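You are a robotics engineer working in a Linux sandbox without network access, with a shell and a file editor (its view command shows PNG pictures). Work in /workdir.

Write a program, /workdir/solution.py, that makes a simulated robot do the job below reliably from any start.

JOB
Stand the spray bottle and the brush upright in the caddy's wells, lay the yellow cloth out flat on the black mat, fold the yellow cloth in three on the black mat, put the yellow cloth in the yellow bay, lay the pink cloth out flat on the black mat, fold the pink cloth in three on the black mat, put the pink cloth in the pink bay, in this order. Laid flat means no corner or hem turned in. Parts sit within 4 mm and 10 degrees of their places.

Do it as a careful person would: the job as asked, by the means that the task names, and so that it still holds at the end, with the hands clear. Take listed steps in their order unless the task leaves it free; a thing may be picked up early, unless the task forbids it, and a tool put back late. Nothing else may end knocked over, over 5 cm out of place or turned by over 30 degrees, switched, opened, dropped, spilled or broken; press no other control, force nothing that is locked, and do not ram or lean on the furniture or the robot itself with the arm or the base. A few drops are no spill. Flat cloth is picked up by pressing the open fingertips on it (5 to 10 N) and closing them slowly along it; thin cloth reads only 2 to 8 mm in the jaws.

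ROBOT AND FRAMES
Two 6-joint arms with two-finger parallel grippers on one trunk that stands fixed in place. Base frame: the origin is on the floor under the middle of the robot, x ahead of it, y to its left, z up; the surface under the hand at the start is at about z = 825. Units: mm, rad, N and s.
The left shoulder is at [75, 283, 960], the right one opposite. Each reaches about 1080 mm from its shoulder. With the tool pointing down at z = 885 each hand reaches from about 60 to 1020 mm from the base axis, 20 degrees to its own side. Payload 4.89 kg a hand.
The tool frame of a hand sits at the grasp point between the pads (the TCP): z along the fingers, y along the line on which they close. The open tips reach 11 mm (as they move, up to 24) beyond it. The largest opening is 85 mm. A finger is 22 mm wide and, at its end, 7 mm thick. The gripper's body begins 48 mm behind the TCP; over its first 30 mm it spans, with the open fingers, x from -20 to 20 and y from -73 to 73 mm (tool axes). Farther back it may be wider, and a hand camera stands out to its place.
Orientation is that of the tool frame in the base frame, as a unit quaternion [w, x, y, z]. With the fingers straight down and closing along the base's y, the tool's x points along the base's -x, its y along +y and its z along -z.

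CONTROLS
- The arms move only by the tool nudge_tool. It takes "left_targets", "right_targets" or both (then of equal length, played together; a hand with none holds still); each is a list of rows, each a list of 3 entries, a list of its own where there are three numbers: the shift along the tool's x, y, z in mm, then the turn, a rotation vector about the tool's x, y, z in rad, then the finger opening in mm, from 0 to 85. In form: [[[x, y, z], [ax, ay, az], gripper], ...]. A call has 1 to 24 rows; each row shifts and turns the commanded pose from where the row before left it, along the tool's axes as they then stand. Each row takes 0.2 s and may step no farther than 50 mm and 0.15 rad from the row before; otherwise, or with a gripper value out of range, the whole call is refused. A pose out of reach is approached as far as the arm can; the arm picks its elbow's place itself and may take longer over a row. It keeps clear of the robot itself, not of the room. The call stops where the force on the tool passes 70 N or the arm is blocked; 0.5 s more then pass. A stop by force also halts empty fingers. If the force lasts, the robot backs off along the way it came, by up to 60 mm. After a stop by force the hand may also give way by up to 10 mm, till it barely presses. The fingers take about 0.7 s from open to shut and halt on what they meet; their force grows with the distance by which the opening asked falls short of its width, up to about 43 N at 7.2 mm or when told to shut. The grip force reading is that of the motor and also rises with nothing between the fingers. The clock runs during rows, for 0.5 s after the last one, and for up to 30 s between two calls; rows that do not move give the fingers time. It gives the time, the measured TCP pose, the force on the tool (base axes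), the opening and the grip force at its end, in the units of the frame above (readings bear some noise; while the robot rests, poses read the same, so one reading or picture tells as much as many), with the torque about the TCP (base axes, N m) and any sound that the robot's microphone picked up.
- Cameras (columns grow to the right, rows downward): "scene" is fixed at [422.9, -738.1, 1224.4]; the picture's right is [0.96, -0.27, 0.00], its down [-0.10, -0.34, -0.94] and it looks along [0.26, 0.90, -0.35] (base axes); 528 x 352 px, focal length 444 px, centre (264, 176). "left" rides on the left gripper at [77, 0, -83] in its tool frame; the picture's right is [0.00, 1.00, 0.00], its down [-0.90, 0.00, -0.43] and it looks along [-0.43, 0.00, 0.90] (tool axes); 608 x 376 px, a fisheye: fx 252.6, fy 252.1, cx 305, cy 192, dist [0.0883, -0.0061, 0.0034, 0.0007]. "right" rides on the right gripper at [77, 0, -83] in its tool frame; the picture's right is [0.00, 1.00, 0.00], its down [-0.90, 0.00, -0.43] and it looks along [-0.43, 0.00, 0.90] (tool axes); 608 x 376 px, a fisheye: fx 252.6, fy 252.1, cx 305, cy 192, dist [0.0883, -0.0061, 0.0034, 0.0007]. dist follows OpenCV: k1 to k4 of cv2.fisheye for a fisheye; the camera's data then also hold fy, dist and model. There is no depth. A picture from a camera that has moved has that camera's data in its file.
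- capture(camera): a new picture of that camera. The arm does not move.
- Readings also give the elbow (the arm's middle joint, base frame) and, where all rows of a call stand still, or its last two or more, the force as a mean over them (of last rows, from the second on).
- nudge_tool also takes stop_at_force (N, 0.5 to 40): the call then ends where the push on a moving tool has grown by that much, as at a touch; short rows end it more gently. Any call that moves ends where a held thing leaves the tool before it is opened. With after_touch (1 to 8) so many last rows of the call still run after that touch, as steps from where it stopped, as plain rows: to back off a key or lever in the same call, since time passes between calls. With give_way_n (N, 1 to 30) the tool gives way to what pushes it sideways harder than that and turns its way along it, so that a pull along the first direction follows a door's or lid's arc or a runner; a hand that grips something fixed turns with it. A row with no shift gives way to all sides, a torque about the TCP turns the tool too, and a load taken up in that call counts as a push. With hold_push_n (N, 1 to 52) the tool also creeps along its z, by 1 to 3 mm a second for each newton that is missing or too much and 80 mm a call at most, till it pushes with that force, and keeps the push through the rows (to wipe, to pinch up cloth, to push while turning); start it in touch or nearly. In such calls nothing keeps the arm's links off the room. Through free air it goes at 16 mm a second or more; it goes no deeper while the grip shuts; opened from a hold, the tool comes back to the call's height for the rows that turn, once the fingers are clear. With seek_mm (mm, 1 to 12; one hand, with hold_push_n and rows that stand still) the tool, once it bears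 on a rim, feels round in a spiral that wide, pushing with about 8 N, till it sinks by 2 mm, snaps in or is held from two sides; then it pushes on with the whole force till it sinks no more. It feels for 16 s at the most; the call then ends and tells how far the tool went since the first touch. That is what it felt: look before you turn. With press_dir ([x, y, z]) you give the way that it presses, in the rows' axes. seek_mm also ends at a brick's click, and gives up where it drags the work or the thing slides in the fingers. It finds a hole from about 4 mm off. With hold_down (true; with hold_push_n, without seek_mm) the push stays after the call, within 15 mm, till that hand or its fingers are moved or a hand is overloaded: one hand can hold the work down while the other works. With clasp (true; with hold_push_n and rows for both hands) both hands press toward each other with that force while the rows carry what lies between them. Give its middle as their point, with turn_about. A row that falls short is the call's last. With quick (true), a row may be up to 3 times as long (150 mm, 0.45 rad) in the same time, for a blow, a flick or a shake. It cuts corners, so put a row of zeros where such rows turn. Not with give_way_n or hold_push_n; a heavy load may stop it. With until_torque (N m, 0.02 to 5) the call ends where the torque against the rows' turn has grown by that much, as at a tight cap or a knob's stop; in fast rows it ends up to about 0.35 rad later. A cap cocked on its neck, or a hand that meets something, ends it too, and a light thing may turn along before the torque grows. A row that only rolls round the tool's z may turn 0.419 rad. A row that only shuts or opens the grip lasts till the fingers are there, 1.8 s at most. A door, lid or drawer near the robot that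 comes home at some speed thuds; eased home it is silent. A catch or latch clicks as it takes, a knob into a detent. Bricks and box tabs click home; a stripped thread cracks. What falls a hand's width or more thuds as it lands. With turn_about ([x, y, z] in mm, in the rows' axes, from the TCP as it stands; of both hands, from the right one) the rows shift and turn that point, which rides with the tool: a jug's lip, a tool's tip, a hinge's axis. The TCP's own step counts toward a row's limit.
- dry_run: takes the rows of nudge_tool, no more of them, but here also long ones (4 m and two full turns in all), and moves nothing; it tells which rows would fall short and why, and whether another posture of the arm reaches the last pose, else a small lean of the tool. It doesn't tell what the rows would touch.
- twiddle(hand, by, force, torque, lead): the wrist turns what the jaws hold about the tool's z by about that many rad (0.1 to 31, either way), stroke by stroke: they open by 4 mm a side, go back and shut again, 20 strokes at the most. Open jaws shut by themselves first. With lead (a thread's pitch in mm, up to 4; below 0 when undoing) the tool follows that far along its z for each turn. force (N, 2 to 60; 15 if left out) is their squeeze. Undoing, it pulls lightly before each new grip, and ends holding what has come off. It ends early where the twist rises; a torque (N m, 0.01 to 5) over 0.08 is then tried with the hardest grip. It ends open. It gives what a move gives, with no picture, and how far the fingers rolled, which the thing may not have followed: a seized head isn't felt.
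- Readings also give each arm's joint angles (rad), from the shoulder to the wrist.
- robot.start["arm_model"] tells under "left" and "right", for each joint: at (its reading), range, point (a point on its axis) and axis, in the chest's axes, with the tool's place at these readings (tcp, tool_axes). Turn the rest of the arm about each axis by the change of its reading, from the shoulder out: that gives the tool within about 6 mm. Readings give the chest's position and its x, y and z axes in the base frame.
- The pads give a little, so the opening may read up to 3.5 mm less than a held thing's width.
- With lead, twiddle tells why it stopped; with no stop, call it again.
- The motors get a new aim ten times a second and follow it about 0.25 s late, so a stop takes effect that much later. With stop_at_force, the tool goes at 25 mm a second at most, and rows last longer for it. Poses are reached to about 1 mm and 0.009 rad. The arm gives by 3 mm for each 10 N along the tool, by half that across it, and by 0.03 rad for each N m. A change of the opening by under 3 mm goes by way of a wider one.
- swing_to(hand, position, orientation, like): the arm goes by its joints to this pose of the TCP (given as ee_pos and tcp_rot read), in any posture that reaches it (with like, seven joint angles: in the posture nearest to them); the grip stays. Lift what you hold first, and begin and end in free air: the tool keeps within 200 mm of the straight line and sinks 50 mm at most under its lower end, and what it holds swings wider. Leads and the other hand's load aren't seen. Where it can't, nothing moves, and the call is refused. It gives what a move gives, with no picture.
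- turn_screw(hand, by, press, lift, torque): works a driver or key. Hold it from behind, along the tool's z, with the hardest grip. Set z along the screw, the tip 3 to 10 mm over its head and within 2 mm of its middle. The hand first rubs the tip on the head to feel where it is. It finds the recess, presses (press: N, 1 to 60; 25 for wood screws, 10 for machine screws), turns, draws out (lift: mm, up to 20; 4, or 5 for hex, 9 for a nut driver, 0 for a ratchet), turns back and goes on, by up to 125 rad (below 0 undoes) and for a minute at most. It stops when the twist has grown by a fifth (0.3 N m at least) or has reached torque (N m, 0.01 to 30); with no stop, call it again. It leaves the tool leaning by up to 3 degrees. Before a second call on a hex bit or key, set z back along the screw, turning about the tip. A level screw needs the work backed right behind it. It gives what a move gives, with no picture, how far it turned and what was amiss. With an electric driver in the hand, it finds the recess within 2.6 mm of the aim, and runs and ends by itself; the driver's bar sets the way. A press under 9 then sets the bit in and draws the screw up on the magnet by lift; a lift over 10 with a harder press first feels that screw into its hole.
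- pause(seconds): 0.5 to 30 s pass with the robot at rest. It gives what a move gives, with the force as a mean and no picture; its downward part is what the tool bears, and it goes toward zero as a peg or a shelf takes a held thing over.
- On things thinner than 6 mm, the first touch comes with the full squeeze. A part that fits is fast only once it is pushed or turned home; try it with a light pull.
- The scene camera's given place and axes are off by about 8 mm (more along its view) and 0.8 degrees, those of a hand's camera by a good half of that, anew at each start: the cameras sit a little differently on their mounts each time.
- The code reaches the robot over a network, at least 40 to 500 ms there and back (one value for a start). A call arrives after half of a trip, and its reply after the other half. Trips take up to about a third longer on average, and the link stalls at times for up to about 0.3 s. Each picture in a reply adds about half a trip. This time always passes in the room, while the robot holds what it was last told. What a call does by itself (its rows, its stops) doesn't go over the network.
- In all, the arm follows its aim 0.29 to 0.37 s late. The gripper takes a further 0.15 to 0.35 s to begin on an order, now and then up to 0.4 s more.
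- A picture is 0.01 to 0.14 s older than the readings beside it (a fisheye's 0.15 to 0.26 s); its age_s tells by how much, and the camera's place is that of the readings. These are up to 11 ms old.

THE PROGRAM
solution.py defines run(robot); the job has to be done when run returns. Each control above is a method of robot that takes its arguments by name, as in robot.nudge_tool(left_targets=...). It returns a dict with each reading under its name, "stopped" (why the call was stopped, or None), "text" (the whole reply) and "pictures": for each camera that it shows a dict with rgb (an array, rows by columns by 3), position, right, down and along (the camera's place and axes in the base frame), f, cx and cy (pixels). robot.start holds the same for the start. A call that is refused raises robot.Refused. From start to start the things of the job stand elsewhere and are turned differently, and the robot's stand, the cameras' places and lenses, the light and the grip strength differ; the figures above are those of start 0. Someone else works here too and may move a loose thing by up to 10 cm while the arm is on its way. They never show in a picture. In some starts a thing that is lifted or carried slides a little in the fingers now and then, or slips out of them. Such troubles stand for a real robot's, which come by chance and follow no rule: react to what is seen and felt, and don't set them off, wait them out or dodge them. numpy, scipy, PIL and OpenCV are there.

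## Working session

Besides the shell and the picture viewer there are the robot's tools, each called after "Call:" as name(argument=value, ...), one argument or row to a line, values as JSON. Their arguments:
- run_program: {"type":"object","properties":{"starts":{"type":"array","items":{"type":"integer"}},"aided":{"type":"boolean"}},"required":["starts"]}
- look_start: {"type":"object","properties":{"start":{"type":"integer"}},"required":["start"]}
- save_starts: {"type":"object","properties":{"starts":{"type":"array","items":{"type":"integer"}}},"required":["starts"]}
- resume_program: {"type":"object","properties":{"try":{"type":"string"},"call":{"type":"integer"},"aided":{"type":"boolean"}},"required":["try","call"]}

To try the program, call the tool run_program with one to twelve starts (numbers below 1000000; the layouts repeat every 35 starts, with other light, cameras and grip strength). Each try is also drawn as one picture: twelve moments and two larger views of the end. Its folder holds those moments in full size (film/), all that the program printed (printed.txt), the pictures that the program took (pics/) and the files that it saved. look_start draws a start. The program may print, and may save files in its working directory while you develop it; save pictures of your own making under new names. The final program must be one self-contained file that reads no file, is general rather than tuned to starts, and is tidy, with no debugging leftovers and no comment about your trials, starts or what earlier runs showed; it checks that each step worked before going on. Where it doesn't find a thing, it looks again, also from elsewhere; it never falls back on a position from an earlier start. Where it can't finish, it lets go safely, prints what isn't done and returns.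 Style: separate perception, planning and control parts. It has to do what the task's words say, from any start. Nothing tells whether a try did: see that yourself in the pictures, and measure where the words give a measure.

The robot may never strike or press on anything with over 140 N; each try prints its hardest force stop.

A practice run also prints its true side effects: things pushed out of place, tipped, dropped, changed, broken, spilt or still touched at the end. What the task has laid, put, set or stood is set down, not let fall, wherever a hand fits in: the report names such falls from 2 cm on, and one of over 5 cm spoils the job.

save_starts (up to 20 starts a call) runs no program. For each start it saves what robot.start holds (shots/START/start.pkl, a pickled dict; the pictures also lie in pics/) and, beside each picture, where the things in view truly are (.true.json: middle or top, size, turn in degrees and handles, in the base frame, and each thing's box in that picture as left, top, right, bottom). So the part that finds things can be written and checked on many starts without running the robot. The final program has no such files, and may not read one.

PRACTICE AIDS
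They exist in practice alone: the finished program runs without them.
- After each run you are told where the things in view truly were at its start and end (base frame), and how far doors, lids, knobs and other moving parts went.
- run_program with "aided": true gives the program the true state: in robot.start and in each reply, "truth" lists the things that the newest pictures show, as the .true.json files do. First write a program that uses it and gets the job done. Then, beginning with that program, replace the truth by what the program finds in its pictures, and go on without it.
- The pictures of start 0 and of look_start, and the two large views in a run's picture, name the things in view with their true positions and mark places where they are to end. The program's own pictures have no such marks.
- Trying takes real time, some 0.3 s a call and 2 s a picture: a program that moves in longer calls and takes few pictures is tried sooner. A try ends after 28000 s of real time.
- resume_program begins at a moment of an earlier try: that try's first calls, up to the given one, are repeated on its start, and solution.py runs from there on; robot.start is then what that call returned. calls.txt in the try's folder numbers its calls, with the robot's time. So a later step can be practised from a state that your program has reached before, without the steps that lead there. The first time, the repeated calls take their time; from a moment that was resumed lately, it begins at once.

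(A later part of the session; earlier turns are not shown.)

```bash
cd /workdir; cat src/10_geometry.py src/20_camera.py src/21_cloth.py
```

```text
from collections import namedtuple
from functools import partial
from itertools import permutations, product

import cv2
import numpy as np
from scipy.ndimage import gaussian_filter1d, map_coordinates, maximum_filter1d
from scipy.optimize import least_squares
from scipy.spatial.transform import Rotation

# ----------------------------------------------------------------------------
# Known sizes (mm) and shared geometry
# ----------------------------------------------------------------------------

LEFT, RIGHT = HANDS = ("left", "right")
OTHER = {LEFT: RIGHT, RIGHT: LEFT}
TABLE_Z = 825.0
MAT_SIDE, MAT_THICKNESS = 306.0, 2.0
TABLE_EDGE = -165.0             # on the mat's two sides toward the robot, from its middle
CLOTH_SIDE = 246.0
CADDY_SIZE, CADDY_FLOOR = np.array([244.0, 338.0]), 4.0
WALL_HEIGHT, WELL_HEIGHT, WELL_DEPTH = 22.0, 28.0, 24.5         # over the caddy's floor
BAYS = {"yellow": np.array([-60.0, 25.0]), "pink": np.array([60.0, 25.0])}      # in the caddy's frame
BAY_SIZE = np.array([114.0, 280.0])
TIP = 24.0                      # nearly shut fingertips reach this far beyond the TCP
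OPEN = 85.0
UP = np.array([0.0, 0.0, 1.0])
U, V = np.eye(2)

deg = np.radians
UPRIGHT = np.zeros(2)

# The place of a hand's shut fingertips, the heading that its camera looks toward, its opening and
# the lean of its fingers (a level vector: the way they point, as long as the angle). None: as before.
Pose = namedtuple("Pose", "p yaw grip lean", defaults=(None,) * 4)


class Failed(Exception):
    """A step that could not be done."""


def unit(v):
    v = np.asarray(v, float)
    return v / max(np.linalg.norm(v), 1e-9)


def norm(v):
    return np.linalg.norm(v, axis=-1)


def cross2(a, b):
    return a[..., 0] * b[..., 1] - a[..., 1] * b[..., 0]


def perp(v):
    return np.array([-v[1], v[0]])


def heading(v):
    return np.arctan2(v[1], v[0])


def direction(angle):
    return np.array([np.cos(angle), np.sin(angle)])


def turned(v, angle):
    return v * np.cos(angle) + perp(v) * np.sin(angle)


def wrap(angle, around=0.0, period=2 * np.pi):
    return around + (angle - around + period / 2) % period - period / 2


def spin(angle):
    return Rotation.from_euler("z", angle).as_matrix()


def tool_axes(pose):
    tilt = Rotation.from_rotvec([pose.lean[1], -pose.lean[0], 0.0]).as_matrix()
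    return tilt @ spin(pose.yaw) @ np.diag([-1.0, 1.0, -1.0])


def tcp(pose):
    return pose.p - TIP * tool_axes(pose)[:, 2]


def yaw_and_lean(axes):
    lean = unit(axes[:2, 2]) * np.arccos(np.clip(-axes[2, 2], -1, 1))
    level = Rotation.from_rotvec([lean[1], -lean[0], 0.0]).as_matrix().T @ axes
    return heading(-level[:, 0]), lean


def blend(a, b, t):
    return Pose(*(x + (y - x) * t for x, y in zip(a, b)))


class Frame:
    """A level frame: u and v lie along a surface, h is the height over it."""

    def __init__(self, origin, yaw):
        self.origin, self.yaw, self.axes = np.array(origin, float), yaw, spin(yaw)

    def world(self, uv, h=0.0):
        uv = np.asarray(uv, float)[..., :2]
        local = np.concatenate([uv, np.broadcast_to(h, uv.shape[:-1])[..., None]], -1)
        return self.origin + local @ self.axes.T

    def local(self, p):
        return (np.asarray(p, float) - self.origin) @ self.axes

    def along(self, uv):
        """A direction on the surface, in the base frame."""
        return self.axes[:, :2] @ uv


# ----------------------------------------------------------------------------
# Perception: cameras
# ----------------------------------------------------------------------------

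class View:
    """A fisheye picture of a hand's camera with its projection."""

    def __init__(self, picture, hand, opening, mount_error=np.zeros(6)):
        self.rgb, self.hand, self.opening = np.asarray(picture["rgb"], np.uint8), hand, opening
        self.focal = np.array([picture["f"], picture.get("fy", picture["f"])])
        self.centre = np.array([picture["cx"], picture["cy"]])
        self.dist = np.asarray(picture.get("dist", np.zeros(4)), float)
        self._given_place = np.array(picture["position"], float)
        self._given_axes = np.array([picture[k] for k in ("right", "down", "along")], float)
        self.correct(mount_error)

    def correct(self, mount_error):
        """Applies the camera's shift and turn on its mount, both in its own axes."""
        self.place = self._given_place + mount_error[:3] @ self._given_axes
        self.axes = Rotation.from_rotvec(mount_error[3:]).as_matrix().T @ self._given_axes

    def _bend(self, angle):
        return 1 + sum(k * angle ** (2 * i + 2) for i, k in enumerate(self.dist))

    def project(self, points):
        q = (np.asarray(points, float) - self.place) @ self.axes.T
        radius = np.maximum(np.hypot(q[..., 0], q[..., 1]), 1e-9)
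        angle = np.arctan2(radius, q[..., 2])
        return q[..., :2] * (angle * self._bend(angle) / radius)[..., None] * self.focal + self.centre

    def ray(self, pixels):
        m = (np.asarray(pixels, float) - self.centre) / self.focal
        bent = np.maximum(norm(m), 1e-9)
        angle = bent
        for _ in range(12):
            angle = bent / self._bend(angle)
        sideways = m * (np.sin(angle) / bent)[..., None]
        return np.concatenate([sideways, np.cos(angle)[..., None]], -1) @ self.axes

    def on_plane(self, pixels, z):
        ray = self.ray(pixels)
        return self.place + ray * (z - self.place[2]) / ray[..., 2:]

    def sees(self, pixels):
        """Whether pixels lie in the picture and clear of the hand's own fingers."""
        x, y = pixels[..., 0], pixels[..., 1]
        height, width = self.rgb.shape[:2]
        m = (pixels - self.centre) / self.focal
        inside = (x > 2) & (x < width - 3) & (y > 2) & (y < height - 3) & (norm(m) < 1.18)
        side, below = np.abs(m[..., 0]), m[..., 1] - 0.10
        gap = self.opening / 250.0
        finger = (below > 0) & (side > gap - 0.09) & (side < gap + 0.2 + 1.35 * below)
        return inside & ~finger & (below < 0.52)

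    def sample(self, points, image):
        """The image's values where the points show, and whether they do."""
        pixels = self.project(points)
        values = map_coordinates(image, [pixels[..., 1], pixels[..., 0]], order=1, mode="nearest")
        return values, self.sees(pixels)

    def grey(self):
        return cv2.cvtColor(self.rgb, cv2.COLOR_RGB2GRAY).astype(np.float32)

    def from_above(self, frame, grid, h=0.0):
        """The picture redrawn on a grid of a level plane, and where that is valid."""
        pixels = self.project(frame.world(grid, h)).astype(np.float32)
        return cv2.remap(self.rgb, pixels[..., 0], pixels[..., 1], cv2.INTER_CUBIC), self.sees(pixels)


def square_grid(centre, half, step):
    """Points of a square, as a picture seen from above: u to the right, v upward."""
    ticks = np.arange(-half + step / 2, half, step)
    return np.stack(np.meshgrid(centre[0] + ticks, centre[1] - ticks), -1)


def rectangle_rim(size, spacing, margin):
    """Points along a rectangle's sides, their outward normals and the sides' distances."""
    points, normals = [], []
    for k in range(4):
        normal = np.round(direction(k * np.pi / 2))
        out, along = size[k % 2] / 2, size[1 - k % 2] / 2 - margin
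        for t in np.arange(-along, along + 1e-6, spacing):
            points.append(normal * out + perp(normal) * t)
            normals.append(normal)
    return np.array(points), np.array(normals)


def find_edges(view, image, frame, points, normals, reach, least, h=0.0):
    """Pixels near the points where the image rises most along the normals, and which were found."""
    step = 0.25
    offsets = np.arange(-reach - 2, reach + 2 + step / 2, step)
    across = points[:, None] + normals[:, None] * offsets[:, None]
    profile, seen = view.sample(frame.world(across, np.reshape(h, (-1, 1))), image)
    slope = gaussian_filter1d(profile, 3, axis=1, order=1, mode="nearest")
    best = np.clip(np.argmax(slope[:, 8:-8], 1) + 8, 8, len(offsets) - 9)
    window = best[:, None] + np.arange(-8, 9)
    rows = np.arange(len(points))[:, None]
    weight = np.maximum(slope[rows, window] - 0.5 * slope[rows, best[:, None]], 0) + 1e-9
    found = (offsets[window] * weight).sum(1) / weight.sum(1)
    rise = profile[rows, window][:, -1] - profile[rows, window][:, 0]
    good = seen.all(1) & (rise > least) & (np.abs(found) < reach - step)
    return view.project(frame.world(points + normals * found[:, None], h)), good


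# ----------------------------------------------------------------------------
# Perception: the mat, and the cameras' mounts measured on it
# ----------------------------------------------------------------------------

def find_mat(views):
    """The frame of the dark square with a bright rim, roughly; None if there is none."""
    step, best = 4.0, (0.0, None)
    grid = square_grid((0, 0), 520, step)
    inner, outer = (int(round(s / step)) | 1 for s in (MAT_SIDE - 10, MAT_SIDE + 26))
    for yaw in deg(np.arange(-90, 0, 3.0)):
        frame = Frame([600, 0, TABLE_Z + MAT_THICKNESS], yaw)
        dark, bright, count = np.zeros((3,) + grid.shape[:2], np.float32)
        for view in views:
            rgb, seen = view.from_above(frame, grid)
            white = np.percentile(view.grey(), 85)
            value, spread = rgb.max(-1), np.ptp(rgb, axis=-1)
            dark += seen & (value < 0.6 * white) & (value > 0.08 * white) & (spread < 0.2 * white)
            bright += seen & (rgb.min(-1) > 0.6 * white)
            count += seen
        dark, bright = dark / np.maximum(count, 1), bright / np.maximum(count, 1)
        total = lambda image, size: cv2.boxFilter(image, -1, (size, size), normalize=False)
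        rim = (total(bright, outer) - total(bright, inner + 4)) / (outer ** 2 - (inner + 4) ** 2)
        score = total(dark - bright, inner) / inner ** 2 + 0.5 * rim
        index = np.unravel_index(np.argmax(score), score.shape)
        if score[index] > best[0]:
            best = (score[index], Frame(frame.world(grid[index]), yaw))
    return best[1] if best[0] > 0.85 else None


def fit_mounts(views, mat):
    """Fits the mat's place and both cameras' mount errors to the mat's edges in the views.

    Returns the mat's frame, the mount errors by hand and the edges' scatter in mm.
    """
    points, normals = rectangle_rim((MAT_SIDE, MAT_SIDE), 6.0, 12.0)
    images = [np.sqrt(view.grey()) for view in views]
    spread = np.r_[[4.0] * 3, [0.008] * 3]

    def unpack(x):
        mounts = {LEFT: x[4:10] * spread, RIGHT: x[10:16] * spread}
        for view in views:
            view.correct(mounts[view.hand])
        return Frame([x[0], x[1], mat.origin[2]], x[2] / 100), mounts

    def misses(x, edges):
        frame, _ = unpack(x)
        parts = []
        for view, (pixels, good) in zip(views, edges):
            at = view.on_plane(pixels[good], frame.origin[2])
            miss = (frame.local(at)[:, :2] * normals[good]).sum(1) - MAT_SIDE / 2
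            scale = norm(at - view.place) ** 2 / (view.place[2] - frame.origin[2]) / 250
            parts.append(miss / scale - x[3])
        return np.concatenate(parts)

    x = np.r_[mat.origin[:2], mat.yaw * 100, np.zeros(13)]
    for reach in (16.0, 6.0, 3.0, 2.0):
        frame, _ = unpack(x)
        edges = [find_edges(v, image, frame, points, normals, reach, 1.5) for v, image in zip(views, images)]
        x = least_squares(lambda x: np.r_[misses(x, edges), x[3], 0.3 * x[4:]], x,
                          loss="cauchy", f_scale=reach / 4).x
    left_over = misses(x, edges)
    frame, mounts = unpack(x)
    return frame, mounts, (np.median(np.abs(left_over)) if len(left_over) > 200 else np.inf)


# ----------------------------------------------------------------------------
# Perception: cloth
# ----------------------------------------------------------------------------

Dye = namedtuple("Dye", "hues saturation weights")
DYES = {"yellow": Dye((17, 35), 110, (0.5, 0.5, -1.0)), "pink": Dye((150, 179), 55, (1.0, -1.0, 0.0))}

# A point of the rim that sticks out; trust (0 to 1) tells how much it looks like a cut corner,
# and bends how crooked the rim is after and before it.
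Corner = namedtuple("Corner", "at inward trust bends", defaults=((0.0, 0.0),))


def colour_mask(rgb, colour):
    """Where the colour shows, out to half its strength at a blurred edge."""
    dye = DYES[colour]
    hue, saturation, value = cv2.split(cv2.cvtColor(rgb, cv2.COLOR_RGB2HSV))
    strength = cv2.GaussianBlur(rgb.astype(np.float32) @ np.float32(dye.weights), (0, 0), 1.0)
    right_hue = (hue > dye.hues[0]) & (hue < dye.hues[1]) & (value > 25)
    pure = cv2.morphologyEx((right_hue & (saturation > dye.saturation)).astype(np.uint8), cv2.MORPH_OPEN, disc(1))
    if not pure.any():
        return pure > 0
    core = cv2.erode(cv2.morphologyEx(pure, cv2.MORPH_CLOSE, disc(3)), disc(8))
    full = cv2.dilate(strength * pure, disc(7))
    rim = (cv2.dilate(pure, disc(4)) > 0) & (strength > 0.5 * full) & (strength > 0.25 * np.median(strength[pure > 0]))
    return rim | (core > 0)


def disc(radius):
    return cv2.getStructuringElement(cv2.MORPH_ELLIPSE, (2 * radius + 1,) * 2)


def fit_line(points):
    """Middle, direction (first to last point) and scatter of points along a line."""
    middle = points.mean(0)
    along = np.linalg.svd(points - middle, full_matrices=False)[2][0]
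    along = along * np.sign(along @ (points[-1] - points[0]))
    return middle, along, cross2(points - middle, along).std()


class Outline:
    """The rim of a cloth seen from above: points a millimetre apart, anticlockwise; and dark creases within it."""

    def __init__(self, points, hidden, creases):
        self.points, self.hidden, self.creases = points, hidden, creases
        twice = cross2(points, np.roll(points, -1, 0))
        self.area = twice.sum() / 2
        self.centre = ((points + np.roll(points, -1, 0)) * twice[:, None]).sum(0) / (3 * twice.sum())
        self.corners = self._corners()

    def rim_point(self, i):
        p, n = self.points, len(self.points)
        return Corner(p[i], unit(perp(p[(i + 15) % n] - p[i - 15])), 0.0)

    def _corners(self):
        p, n = self.points, len(self.points)
        before, after = p - np.roll(p, 9, 0), np.roll(p, -9, 0) - p
        turn = np.arctan2(cross2(before, after), (before * after).sum(1))
        corners = []
        for i in np.flatnonzero(turn > deg(25)):
            near = np.arange(i - 12, i + 13) % n
            if turn[i] == turn[near].max() and not self.hidden[near].any():
                inward = unit(perp(unit(p[(i + 20) % n] - p[(i + 3) % n]) + unit(p[i - 3] - p[i - 20])))
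                bends = [fit_line(p[(i + s * np.arange(4, 60)) % n])[2] for s in (1, -1)]
                corners.append(Corner(p[i], inward, (self._squareness(i, 18) + self._squareness(i, 40)) / 2, bends))
        return corners

    def _squareness(self, i, leg):
        """How well two straight hems of this length meet in a sharp right angle at point i."""
        p, n = self.points, len(self.points)
        (m0, d0, e0), (m1, d1, e1) = (fit_line(p[(i + s * np.arange(4, leg)) % n]) for s in (-1, 1))
        if abs(cross2(d0, d1)) < 0.3:
            return 0.0
        meet = m0 + d0 * cross2(m1 - m0, d1) / cross2(d0, d1)
        angle = np.arccos(np.clip(d0 @ d1, -1, 1))
        rounding = max(norm(p[np.arange(i - 8, i + 9) % n] - meet).min() - 1.5, 0)
        return np.exp(-((angle - np.pi / 2) / deg(20)) ** 2 - (rounding / 2.5) ** 2 - ((e0 + e1) * 15 / leg) ** 2)


def find_creases(rgb, rim):
    """The pixels within a contour that lie in narrow shadows."""
    inside = cv2.fillPoly(np.zeros(rgb.shape[:2], np.uint8), [rim], 1)
    red = cv2.GaussianBlur(rgb[..., 0].astype(np.float32), (0, 0), 2) * inside
    depth = cv2.morphologyEx(red, cv2.MORPH_BLACKHAT, disc(14))
    return (depth > 0.07 * np.median(red[inside > 0])) & (cv2.erode(inside, disc(6)) > 0)


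def find_cloth(view, frame, colour, allowed, centre=(0, 0), half=270, h=1.0):
    """The outline of the largest patch of the colour within allowed(u, v); None if there is none."""
    step = 0.5
    grid = square_grid(centre, half, step)
    rgb, seen = view.from_above(frame, grid, h)
    seen &= allowed(grid[..., 0], grid[..., 1])
    mask = colour_mask(rgb * seen[..., None], colour).astype(np.uint8)
    rims = cv2.findContours(mask, cv2.RETR_EXTERNAL, cv2.CHAIN_APPROX_NONE)[0]
    rim = max(rims, key=cv2.contourArea, default=None)
    if rim is None or cv2.contourArea(rim) * step ** 2 < 1500:
        return None
    cols, rows = rim[:, 0].T
    unseen = cv2.dilate(np.pad(~seen, 1, constant_values=True).astype(np.uint8), disc(3))[1:-1, 1:-1]
    points = gaussian_filter1d(grid[rows, cols], 1.5, axis=0, mode="wrap")
    length = np.r_[0, np.cumsum(norm(np.diff(points, axis=0)))]
    even = np.arange(0, length[-1], 1.0)
    hidden = np.interp(even, length, unseen[rows, cols]) > 0
    points = np.stack([np.interp(even, length, points[:, k]) for k in (0, 1)], 1)
    outline = Outline(points, hidden, grid[::2, ::2][find_creases(rgb, rim)[::2, ::2]])
    DEBUG_outline(rgb, grid, outline)
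    return outline


class Box:
    """The rectangle that most of an outline follows; its axes a and b are those nearest u and v."""

    def __init__(self, outline):
        p = outline.points[~outline.hidden]
        along = np.roll(p, -8, 0) - np.roll(p, 8, 0)
        headings = np.arctan2(along[:, 1], along[:, 0])
        angle = np.angle(np.exp(4j * headings).sum()) / 4
        for width in deg([20, 10, 5]):
            off = wrap(headings - angle, 0, np.pi / 2)
            angle += np.average(off, weights=np.exp(-(off / width) ** 2) + 1e-9)
        self.angle, self.axes = angle, np.array([direction(angle), perp(direction(angle))])
        limits = np.zeros((2, 2))
        for k, axis in enumerate(self.axes):
            for side, sign in enumerate((-1, 1)):
                facing = np.abs(wrap(headings - heading(perp(sign * axis)))) < deg(20)
                reach = (p[facing] if facing.sum() > 15 else p) @ axis * sign
                limits[k, side] = sign * np.percentile(reach, 65 if facing.sum() > 15 else 100)
        self.size = limits[:, 1] - limits[:, 0]
        self.centre = limits.mean(1) @ self.axes
        self.outline = outline

    def point(self, ab):
        return self.centre + np.asarray(ab, float) @ self.axes

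    def corner(self, signs):
        return self.point(np.asarray(signs) * self.size / 2)

    def inward(self, signs):
        return unit(-np.asarray(signs, float) @ self.axes)

    def missing(self, signs):
        """How far the cloth stays short of a corner of the box, along the diagonal."""
        return ((self.outline.points - self.corner(signs)) @ self.inward(signs)).min()

    def tip(self, signs):
        """The cloth's own corner nearest to one of the box; its trust is nil if the rim is blunt there."""
        near = [c for c in self.outline.corners if norm(c.at - self.corner(signs)) < 60]
        blunt = Corner(self.corner(signs) + self.missing(signs) * self.inward(signs), self.inward(signs), 0.0)
        return max(near + [blunt], key=lambda corner: corner.trust)

    def misfit(self):
        """How far the outline strays from the box at most."""
        outside = np.abs((self.outline.points - self.centre) @ self.axes.T) - self.size / 2
        return np.abs(outside.max(1)).max()

    def hem_point(self, k, side, across):
        """The point of the rim on one side along axis k, at a given place along the other."""
        local = (self.outline.points - self.centre) @ self.axes.T
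        near = local[(local[:, k] * side > 0) & (np.abs(local[:, 1 - k] - across) < 8), k]
        reach = np.median(near) if len(near) else side * self.size[k] / 2
        return self.centre + reach * self.axes[k] + across * self.axes[1 - k]

    def spread(self):
        """Whether the cloth lies open, though perhaps rumpled."""
        return self.outline.area > 0.87 * CLOTH_SIDE ** 2 and np.abs(self.size - CLOTH_SIDE).max() < 28

    def blunt_corners(self):
        return [signs for signs in BOX_CORNERS if self.tip(signs).trust < 0.3]

    def creased_at(self, signs):
        """Whether shadows on the cloth show a fold on top of it at a corner."""
        return (norm(self.outline.creases - self.corner(signs)) < 2 * self.missing(signs) + 25).sum() > 10

    def flat(self):
        """Whether the cloth lies on the mat at its full size, with straight hems and four sharp corners."""
        return (self.outline.area > 0.97 * CLOTH_SIDE ** 2 and np.abs(self.size - CLOTH_SIDE).max() < 6
                and self.misfit() < 6 and not self.blunt_corners() and max(map(self.missing, BOX_CORNERS)) < 5
                and np.abs(self.outline.points).max() < MAT_SIDE / 2 - 3 and abs(self.angle) < deg(8))

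    def folded_to(self, width):
        slack = 0.06 * width + 6
        return abs(self.size[0] - width) < slack and abs(self.size[1] - CLOTH_SIDE) < 16 and self.misfit() < slack + 1


BOX_CORNERS = ((-1, -1), (1, -1), (1, 1), (-1, 1))

# A folded cloth in its bay: its middle and its turn, in the bay's frame.
Strip = namedtuple("Strip", "centre angle")


def trailing(view, mat, colour, u):
    """How far cloth that hangs from the hands, on the mat's line at u, reaches out behind them."""
    grid = square_grid((0, 0), MAT_SIDE / 2, 1.0)
    rgb, seen = view.from_above(mat, grid)
    behind = u - grid[colour_mask(rgb * seen[..., None], colour), 0]
    return np.sort(behind)[-200] if len(behind) > 200 else 0.0


class BayPicture:
    """A bay and its surroundings from above, a pixel to the millimetre. Its floor has the colour of its cloth,
    so the cloth is found by what has changed since a picture of the empty bay."""

    HALF = 190

    def __init__(self, view, bay):
        self.bay, self.grid = bay, square_grid((0, 0), self.HALF, 1.0)
        self.rgb, self.seen = view.from_above(bay, self.grid, 3.0)
        self.wall_tops = view.from_above(bay, self.grid, WALL_HEIGHT)[0]
        self.light = np.log(cv2.GaussianBlur(self.rgb.astype(np.float32), (0, 0), 1.2) + 10)

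    def strip(self, empty):
        """The folded cloth, found by the shadow along its edges; None if no strip of the right size shows."""
        change, options = (self.light - empty.light)[..., 0], []
        ticks = self.grid[0, :, 0]
        for angle in deg(np.arange(-12, 12.1, 1.0)):
            turn = cv2.getRotationMatrix2D((self.HALF - 0.5,) * 2, -np.degrees(angle), 1.0)
            upright = cv2.warpAffine(change, turn, change.shape)[::-1]
            sides, side_steps = paired_edges(ticks, upright[np.abs(ticks) < 105].mean(0), 56, (76, 96))
            between = (ticks > sides[0] + 8) & (ticks < sides[1] - 8)
            ends, end_steps = paired_edges(ticks, upright[:, between].mean(1), 139, (232, 262))
            options.append((np.r_[side_steps, end_steps], Strip(turned(np.array([sides.mean(), ends.mean()]), angle), angle)))
        steps, strip = max(options, key=lambda option: option[0] @ (1, 1, 0.3, 0.3))
        log('   strip', strip, (steps * 1000).round())
        return strip if steps.mean() > 0.014 and steps[1:].min() > 0.005 else None

    def over_walls(self, colour):
        """Along how many millimetres the bay's walls are covered with the colour."""
        points, normals = rectangle_rim(BAY_SIZE + 5, 1.0, 0.0)
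        across = points[:, None] + normals[:, None] * np.arange(-3, 4)[:, None]
        cols, rows = np.int32(self.HALF + across[..., 0]), np.int32(self.HALF - across[..., 1])
        hue, saturation, _ = cv2.split(cv2.cvtColor(self.wall_tops[rows, cols], cv2.COLOR_RGB2HSV))
        dye = DYES[colour]
        return ((hue > dye.hues[0]) & (hue < dye.hues[1]) & (saturation > 0.8 * dye.saturation)).all(1).sum()

    def likely_cloth(self, empty, colour):
        """Places that have the colour, in the base frame: first those round which most has changed."""
        seen = self.seen & empty.seen
        change = self.light - empty.light
        change = np.abs(change - np.median(change[seen], 0)).max(-1) * seen
        coloured = cv2.erode(np.uint8(colour_mask(self.rgb, colour) & seen), disc(6))
        evidence = (cv2.GaussianBlur(np.minimum(change, 0.2), (0, 0), 22) * coloured)[::12, ::12].ravel()
        order = np.argsort(-evidence)
        return self.bay.world(self.grid[::12, ::12].reshape(-1, 2)[order[evidence[order] > 0.01]])


def paired_edges(ticks, profile, reach, widths):
    """Where a profile rises most and, so much farther on, falls most; and by how much a millimetre."""
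    slope = gaussian_filter1d(profile, 1.5, order=1)
    width = ticks[None] - ticks[:, None]
    allowed = (ticks[:, None] > -reach) & (ticks[None] < reach) & (width >= widths[0]) & (width <= widths[1])
    low, high = np.unravel_index(np.argmax(np.where(allowed, slope[:, None] - slope[None], -np.inf)), width.shape)
    return ticks[[low, high]], np.array([slope[low], -slope[high]])
```

```bash
cd /workdir; cat src/30_arms.py src/32_grips.py
```

```text
# ----------------------------------------------------------------------------
# Planning: what the arms can reach
# ----------------------------------------------------------------------------

SHOULDER = {LEFT: np.array([60.0, 420.0, 960.0]), RIGHT: np.array([60.0, -420.0, 960.0])}
SIDE = {LEFT: 1.0, RIGHT: -1.0}
ARM_LENGTH, WRIST_OFFSET, WRIST_LINK, HAND_LENGTH = 788.0, 127.0, 100.0, 266.0
ROLL_RANGE = deg(160)


def arm_heading(hand, p):
    """Heading of the arm's plane with the hand at p: the middle of the wrist's roll."""
    out = (p - SHOULDER[hand])[:2]
    return heading(out) + SIDE[hand] * np.arcsin(min(WRIST_OFFSET / norm(out), 1))


def outward(hand, p):
    return unit((p - SHOULDER[hand])[:2])


def wrist(hand, p, lean):
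    """Where the wrist's two outer joints meet, and the forearm's end."""
    along = tool_axes(Pose(p, 0.0, OPEN, lean))[:, 2]
    last = p - HAND_LENGTH * along
    across = np.cross(UP, np.r_[direction(arm_heading(hand, last)), 0.0])
    middle = last - WRIST_LINK * unit(np.cross(along, across))
    return middle, middle + SIDE[hand] * WRIST_OFFSET * across


def reaches(hand, p, lean=UPRIGHT):
    return norm(wrist(hand, p, lean)[1] - SHOULDER[hand]) <= ARM_LENGTH


def lean_to_reach(hand, p, toward=None, start=UPRIGHT):
    """The least further lean, outward or along a given way, that brings p within reach."""
    toward = outward(hand, p) if toward is None else toward
    for angle in deg(np.arange(0, 52, 2.0)):
        if reaches(hand, p, start + angle * toward):
            break
    return start + angle * toward


def within_reach(hand, pose):
    """The pose, leaning outward if the arm needs that to get there."""
    return pose if reaches(hand, pose.p, pose.lean) else pose._replace(lean=lean_to_reach(hand, pose.p))


def in_roll_range(hand, p, yaw):
    return abs(yaw - arm_heading(hand, p)) <= ROLL_RANGE


def tip_rise(opening):
    """How far open fingertips stay short of shut ones."""
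    return np.interp(opening, [0, 20, 40, 60, 85], [0.0, -0.2, 1.2, 5.0, 13.0])


def hand_balls(hand, pose):
    """Balls that enclose a hand with its camera and wrist: centres and radii."""
    half = pose.grip / 2
    finger = [(s * x, y, z, r) for s in (-1, 1) for x, y, z, r in ((6.5, half + 3.5, 19, 4.5), (5, half + 5, 7, 7))]
    finger += [(0, half + 10, -15, 16), (0, half / 2 + 30, -40, 20), (0, half / 4 + 42, -68, 21)]
    balls = np.array([(x, s * y, z, r) for s in (-1, 1) for x, y, z, r in finger]
                     + [(0, 0, -100, 42), (0, 0, -150, 44), (0, 0, -200, 44), (0, 0, -250, 48),
                        (84, 0, -92, 30), (60, 0, -125, 28), (-52, 0, -150, 26)], float)
    middle, forearm = wrist(hand, pose.p, pose.lean)
    links = [middle, (middle + forearm) / 2, forearm]
    return np.r_[tcp(pose) + balls[:, :3] @ tool_axes(pose).T, links], np.r_[balls[:, 3], 55, 55, 58]


def gap_between(left, right):
    (a, ra), (b, rb) = hand_balls(LEFT, left), hand_balls(RIGHT, right)
    return (norm(a[:, None] - b) - ra[:, None] - rb).min()


class Obstacles:
    """The table, and what stands on it as posts: by name, rows of x, y, top and radius."""

    def __init__(self):
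        self.caddy, self.posts = None, {}

    def note_caddy(self, caddy):
        rim = rectangle_rim(BAY_SIZE + 6, 4.0, 0.0)[0]
        walls = [np.r_[caddy.world(p + bay, WALL_HEIGHT), 3.0] for bay in BAYS.values() for p in rim]
        wells = [np.r_[caddy.world(thing.well, WELL_HEIGHT), thing.bore / 2 + 4] for thing in THINGS]
        self.caddy, self.posts["caddy"] = caddy, np.array(walls + wells)

    def note(self, thing, sighting):
        self.posts[thing.name] = np.array([np.r_[centre[:2], centre[2] + radius, radius] for centre, radius in
                                           zip(*thing_balls(thing, sighting.foot, sighting.axis))])

    def room(self, hand, pose, without=None):
        """How far a hand stays off them; its fingertips may touch the table."""
        centres, radii = hand_balls(hand, pose)
        return min((centres[:, 2] - TABLE_Z - radii)[radii > 16].min(), self.room_for(centres, radii, without))

    def room_for(self, centres, radii, without=None):
        return min(room_among(posts, centres, radii) for name, posts in self.posts.items() if name != without)


def room_among(posts, centres, radii):
    aside = norm(centres[:, None, :2] - posts[:, :2]) - posts[:, 3]
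    above = centres[:, 2:] - posts[:, 2]
    apart = np.hypot(np.maximum(aside, 0), np.maximum(above, 0)) + np.minimum(np.maximum(aside, above), 0)
    return (apart - radii[:, None]).min(initial=np.inf)


def thing_balls(thing, foot, axis):
    radius = max(part[2] for part in thing.parts)
    along = np.linspace(radius, thing.length - radius, 5)
    return foot + along[:, None] * axis, np.full(5, radius)


# ----------------------------------------------------------------------------
# Planning: where and how to pinch cloth (places and directions in the mat's frame)
# ----------------------------------------------------------------------------

CORNER_OPENING, CORNER_LIP, CORNER_MARGIN = 34.0, 7.0, 17.0
SURE = 0.58                     # trust from which a tip counts as a cut corner
NEXT_CORNER = 215.0             # from the jaws, a hem's other end is nearer than this, the opposite corner farther
LEAST_GAP, LEAST_ROOM = 8.0, 6.0

# A pinch: its middle, the way from the outer finger to the inner one, the hand's yaw and lean,
# the opening that it starts with, the trust that it takes a corner, and that corner's bisector.
Pinch = namedtuple("Pinch", "at inward yaw lean opening trust bisector")

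# A lane to lay cloth in: the way it is drawn, the left hand's side, the hands' way (pairs of distance along
# the lane and height), where the held corners end (middle between them, and half their distance), and its merit.
Lane = namedtuple("Lane", "drag left way middle half merit")
OVER_EDGE = ((TABLE_EDGE - 40, 265.0), (TABLE_EDGE - 40, 130.0), (TABLE_EDGE + 15, 70.0))
FROM_ABOVE = np.array([(0.0, 270.0), (30.0, 225.0), (100.0, 175.0), (175.0, 115.0)])
HALF = CLOTH_SIDE / 2
AWAY_LANES = (Lane(V, -U, OVER_EDGE, HALF * V, HALF, 30.0), Lane(U, V, OVER_EDGE, HALF * U, HALF, 30.0))
BACK_LANES = (Lane(-V, -U, FROM_ABOVE - (205, 0), -HALF * V, HALF, 10.0),
              Lane(-U, V, FROM_ABOVE - (145, 0), -HALF * U, HALF, 0.0))
DIAGONAL_LANE = Lane(-U, V, 0.85 * FROM_ABOVE - (135, 0), np.array([-100.0, 30.0]), np.sqrt(2) * HALF, 0.0)

# How to lay cloth held at two corners: the lane and, for each hand, its pinch, its turn on the way and where it ends.
Lay = namedtuple("Lay", "lane pinches turns ends merit")


def pair_merit(a, b, distance):
    """How likely two tips with these trusts are to be the ends of one hem."""
    return a * b * np.interp(distance, [150, 190, 262, 290], [0, 1, 1, 0])


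def from_tip(pinch):
    """The way from a corner's tip to the shut jaws, with the cloth laid flat."""
    aside = np.sqrt(2) * pinch.bisector - pinch.inward
    return (CORNER_LIP + CORNER_OPENING) * pinch.inward + CORNER_MARGIN * aside


class Planner:
    """Chooses poses on the mat that the arms reach and that keep clear of things and of each other."""

    def __init__(self, mat, obstacles):
        self.mat, self.obstacles = mat, obstacles

    def pose(self, pinch, h=0.0):
        """The pose with a pinch's open fingertips h over the mat."""
        rise = 11 * np.sin(norm(pinch.lean)) - tip_rise(pinch.opening)
        return Pose(self.mat.world(pinch.at, h + rise), pinch.yaw, pinch.opening, pinch.lean)

    def pinches(self, hand, rim, inset, opening, may_lean=False, room=LEAST_ROOM):
        """The pinches that close square to the rim at a point, the least rolled first."""
        at = rim.at + inset * rim.inward
        above = self.mat.world(at, 60.0)
        across = self.mat.along(perp(rim.inward))[:2]
        lean = lean_to_reach(hand, above, across * np.sign(across @ outward(hand, above)))
        if norm(lean) > (deg(32) if may_lean else 0):
            return []
        yaws = self.mat.yaw + heading(rim.inward) + np.pi * (np.arange(-3, 3) + 0.5)
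        options = [Pinch(at, rim.inward, yaw, lean, opening, rim.trust, rim.inward)
                   for yaw in sorted(yaws, key=lambda yaw: abs(yaw - arm_heading(hand, above)))
                   if in_roll_range(hand, above, yaw)]
        return [p for p in options if self.obstacles.room(hand, self.pose(p)) > room]

    def corner_pinches(self, hand, corner, may_lean=False):
        """The pinches that close along either hem of a corner, as cloth pleats best that way."""
        options = []
        for side, bend in zip((-1, 1), corner.bends):
            along, aside = turned(corner.inward, side * deg(45)), turned(corner.inward, -side * deg(45))
            rim = Corner(corner.at + CORNER_MARGIN * aside, along, corner.trust - 0.02 * min(bend, 4))
            options += [pinch._replace(bisector=corner.inward) for pinch in
                        self.pinches(hand, rim, CORNER_LIP + CORNER_OPENING / 2, CORNER_OPENING, may_lean)]
        return options

    def single(self, outline, rng):
        """The left hand's pinch that most likely takes a corner; None if it reaches no rim."""
        options = []
        for corner in outline.corners:
            options += self.corner_pinches(LEFT, corner, True) if corner.trust > 0.25 else []
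        rims = [outline.rim_point(i) for i in range(0, len(outline.points), 30) if not outline.hidden[i]]
        for rim in outline.corners + rims:
            options += self.pinches(LEFT, rim._replace(trust=0.0), 30.0, 40.0, True)

        def merit(pinch):
            facing = direction(pinch.yaw - self.mat.yaw) @ turned(pinch.bisector, deg(45))
            return (pinch.trust + norm(pinch.at - outline.centre) / 600 - norm(pinch.lean) / 3 + 0.04 * facing
                    - self.trail_turn(pinch)[1] + rng.uniform(0, 0.03))
        return max(options, key=merit, default=None)

    def trail_turn(self, pinch, offset=0.0):
        """The left hand's turn that lets the cloth trail behind its corner, and its cost."""
        best = heading(-V) - heading(pinch.bisector) + offset
        turns = [(wrap(best) + k * np.pi, 0.3 * (k % 2)) for k in range(-2, 3)]
        return min(((turn, cost + 0.02 * abs(turn)) for turn, cost in turns
                    if all(in_roll_range(LEFT, self.mat.world((0, v)), pinch.yaw + turn) for v in (-110, 250))),
                   key=lambda option: option[1])

    def hem(self, outline, open_side, rng):
        """The best lay that starts with pinching two sure corners of one hem; None if there is none.

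        open_side is the way toward the loose hem of a cloth known to be folded, else zero.
        """
        sure, options = [corner for corner in outline.corners if corner.trust > SURE], []
        for a, b in permutations(sure, 2):
            merit = pair_merit(a.trust, b.trust, norm(a.at - b.at))
            lay = merit > 0.25 and self.lay(self.corner_pinches(LEFT, a), self.corner_pinches(RIGHT, b))
            if lay:
                loose = unit(a.at + b.at - 2 * outline.centre) @ open_side
                options.append((merit + lay.merit / 120 + 0.4 * loose + rng.uniform(0, 0.15), lay))
        return max(options, key=lambda option: option[0], default=(0, None))[1]

    def second(self, outline, held, may_be_opposite):
        """The lay for the right hand taking the corner opposite the left hand's, or else the next one."""
        for opposite in (True, False)[not may_be_opposite:]:
            near, far = (NEXT_CORNER, 340.0) if opposite else (135.0, NEXT_CORNER + 30 * (not may_be_opposite))
            for corner in sorted(outline.corners, key=lambda corner: -corner.trust):
                if corner.trust > SURE - 0.15 * opposite and near <= norm(corner.at - held.at) < far:
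                    toward = self.mat.along(unit(corner.at - held.at))[:2]
                    leaning = [held._replace(lean=angle * toward) for angle in deg([0, 14, 28])]
                    lay = self.lay(leaning, self.corner_pinches(RIGHT, corner), opposite)
                    if lay:
                        return lay
        return None

    def lay(self, lefts, rights, diagonal=False):
        """Chooses among each hand's pinches and among the lanes that keep the cloth's upper face up."""
        options = []
        for left, right in product(lefts, rights):
            hem = left.at - right.at
            if abs(wrap(self.mat.yaw + heading(hem) - np.pi / 2)) < deg(100):
                lanes = AWAY_LANES if cross2(hem, left.bisector + right.bisector) > 0 else BACK_LANES
                options += [self._lay_in(lane, {LEFT: left, RIGHT: right}) for lane in ([DIAGONAL_LANE] if diagonal else lanes)]
        return max(filter(None, options), key=lambda lay: lay.merit, default=None)

    def _lay_in(self, lane, pinches):
        """The lay with these pinches in a lane; None if the wrists or the room between the hands don't allow it."""
        left, right = pinches[LEFT], pinches[RIGHT]
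        swing = wrap(heading(lane.left) - heading(left.at - right.at))
        inward = {h: -SIDE[h] * lane.left - lane.drag * (lane is not DIAGONAL_LANE) for h in HANDS}
        turns = {h: wrap(heading(inward[h]) - heading(pinches[h].bisector), swing) for h in HANDS}
        ends = {h: lane.middle + SIDE[h] * lane.half * lane.left + turned(from_tip(pinches[h]), turns[h]) for h in HANDS}
        places = {h: [self.mat.world(ends[h] - t * lane.drag) for t in (290, 0)] for h in HANDS}
        if not all(in_roll_range(h, p, pinches[h].yaw + turns[h]) for h in HANDS for p in places[h]):
            return None
        gaps = [gap_between(self.pose(left), self.pose(right, h)) for h in (0.0, 40.0)]
        for t in (0.0, 0.5, 1.0):
            gaps.append(gap_between(*(Pose(places[h][1], pinches[h].yaw + swing * (1 - t) + turns[h] * t, 0.0, UPRIGHT)
                                      for h in HANDS)))
        rolled = sum(abs(pinches[h].yaw - arm_heading(h, places[h][1])) for h in HANDS)
        across_hem = sum(abs(turned(pinches[h].inward, turns[h]) @ lane.drag) for h in HANDS)
        merit = lane.merit + min(*gaps, 20.0) + 15 * across_hem - rolled - 4 * abs(swing) - 30 * norm(left.lean)
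        return Lay(lane, pinches, turns, ends, merit) if min(gaps) > LEAST_GAP else None

    def pair(self, corners, inset, opening):
        """A pinch for each hand at its own place on the rim, with the most room between the hands."""
        options = [{LEFT: left, RIGHT: right} for left in self.pinches(LEFT, corners[LEFT], inset, opening)
                   for right in self.pinches(RIGHT, corners[RIGHT], inset, opening)]
        return max(options, key=lambda o: min(gap_between(self.pose(o[LEFT]), self.pose(o[RIGHT])), 60.0), default=None)

    def view(self, hand, centre, looks, yaw):
        """A pose from which a hand's camera sees the table round a place, looking along one of these ways."""
        height, ahead = (231.0, 45.0) if hand == RIGHT else (180.0, -10.0)
        poses = [Pose(self.mat.world(centre + ahead * look, height), self.mat.yaw + heading(look) + k * 2 * np.pi,
                      OPEN, UPRIGHT) for look in looks for k in (-1, 0, 1)]
        pose = min((p for p in poses if in_roll_range(hand, p.p, p.yaw)), key=lambda p: abs(p.yaw - yaw))
        while not reaches(hand, pose.p):
            pose = pose._replace(p=pose.p - np.r_[10 * outward(hand, pose.p), 0.0])
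        return pose

    def free_yaw(self, hand, places, yaw):
        """The yaw nearest to the given one at which shut fingers stand freely on these places."""
        def merit(turn):
            poses = [Pose(self.mat.world(at), yaw + turn, 0.0, UPRIGHT) for at in places]
            allowed = all(in_roll_range(hand, pose.p, pose.yaw) for pose in poses)
            return allowed, min(15.0, *(self.obstacles.room(hand, pose) for pose in poses)), -abs(turn)
        return yaw + max(deg(np.arange(-180, 181, 20.0)), key=merit)


def square_for(box):
    """The flat cloth's place nearest to a box that lies well within the mat: middle and axes."""
    angle = np.clip(box.angle, -deg(5), deg(5))
    play = MAT_SIDE / 2 - 14 - HALF * (np.cos(angle) + abs(np.sin(angle)))
    return np.clip(box.centre, -play, play), np.array([direction(angle), perp(direction(angle))])


def corner_moves(box):
    """For each corner of a box, the place to press and the shift that brings it to its place on the mat."""
    centre, axes = square_for(box)
    moves = {}
    for signs in BOX_CORNERS:
        tip, goal = box.tip(signs), centre + np.array(signs) * HALF @ axes
        sharp = tip.trust > 0.3
        moves[signs] = (tip.at + (16 if sharp else 38) * box.inward(signs), goal - (tip.at if sharp else box.corner(signs)))
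    return moves


def by_hand(moves, pair):
    right, left = sorted(pair, key=lambda signs: 1.1 * signs[1] - signs[0])
    return {LEFT: moves[left], RIGHT: moves[right]}


def smoothing_moves(box):
    """Which two corners to draw where: by hand, the place to press and its shift."""
    moves = corner_moves(box)
    pull = {signs: -shift @ box.inward(signs) for signs, (_, shift) in moves.items()}
    if norm(square_for(box)[0] - box.centre) > 16:
        return by_hand(moves, sorted(BOX_CORNERS, key=pull.get)[2:])
    diagonals = BOX_CORNERS[::2], BOX_CORNERS[1::2]
    return by_hand(moves, max(diagonals, key=lambda pair: sum(norm(moves[s][1]) + pull[s] for s in pair)))


def stretching_moves(box):
    """The moves that draw a wave out where the cloth is narrowest from hem to hem; None if it has none."""
    chords = [[box.hem_point(k, side, across) for side in (-1, 1)] for k in (0, 1) for across in range(-80, 81, 40)]
    low, high = min(chords, key=lambda ends: norm(ends[1] - ends[0]))
    short, out = CLOTH_SIDE - norm(high - low), unit(high - low)
    if short < 4:
        return None
    ends = {tuple(side * out): (end - 14 * side * out, side * (short / 2 + 1) * out) for side, end in ((-1, low), (1, high))}
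    return by_hand(ends, list(ends))


def unrolling_moves(box, signs, on_top):
    """The moves that roll a turned corner out: one on top is stroked outward, one beneath drawn inward."""
    moves, opposite = corner_moves(box), (-signs[0], -signs[1])
    depth, inward = box.missing(signs), box.inward(signs)
    start, length = (0.7 * depth + 6, -2 * depth - 12) if on_top else (8.0, 1.6 * depth + 12)
    moves[signs] = (box.corner(signs) + (depth + start) * inward, length * inward)
    moves[opposite] = (moves[opposite][0], np.zeros(2))
    return by_hand(moves, (signs, opposite))
```

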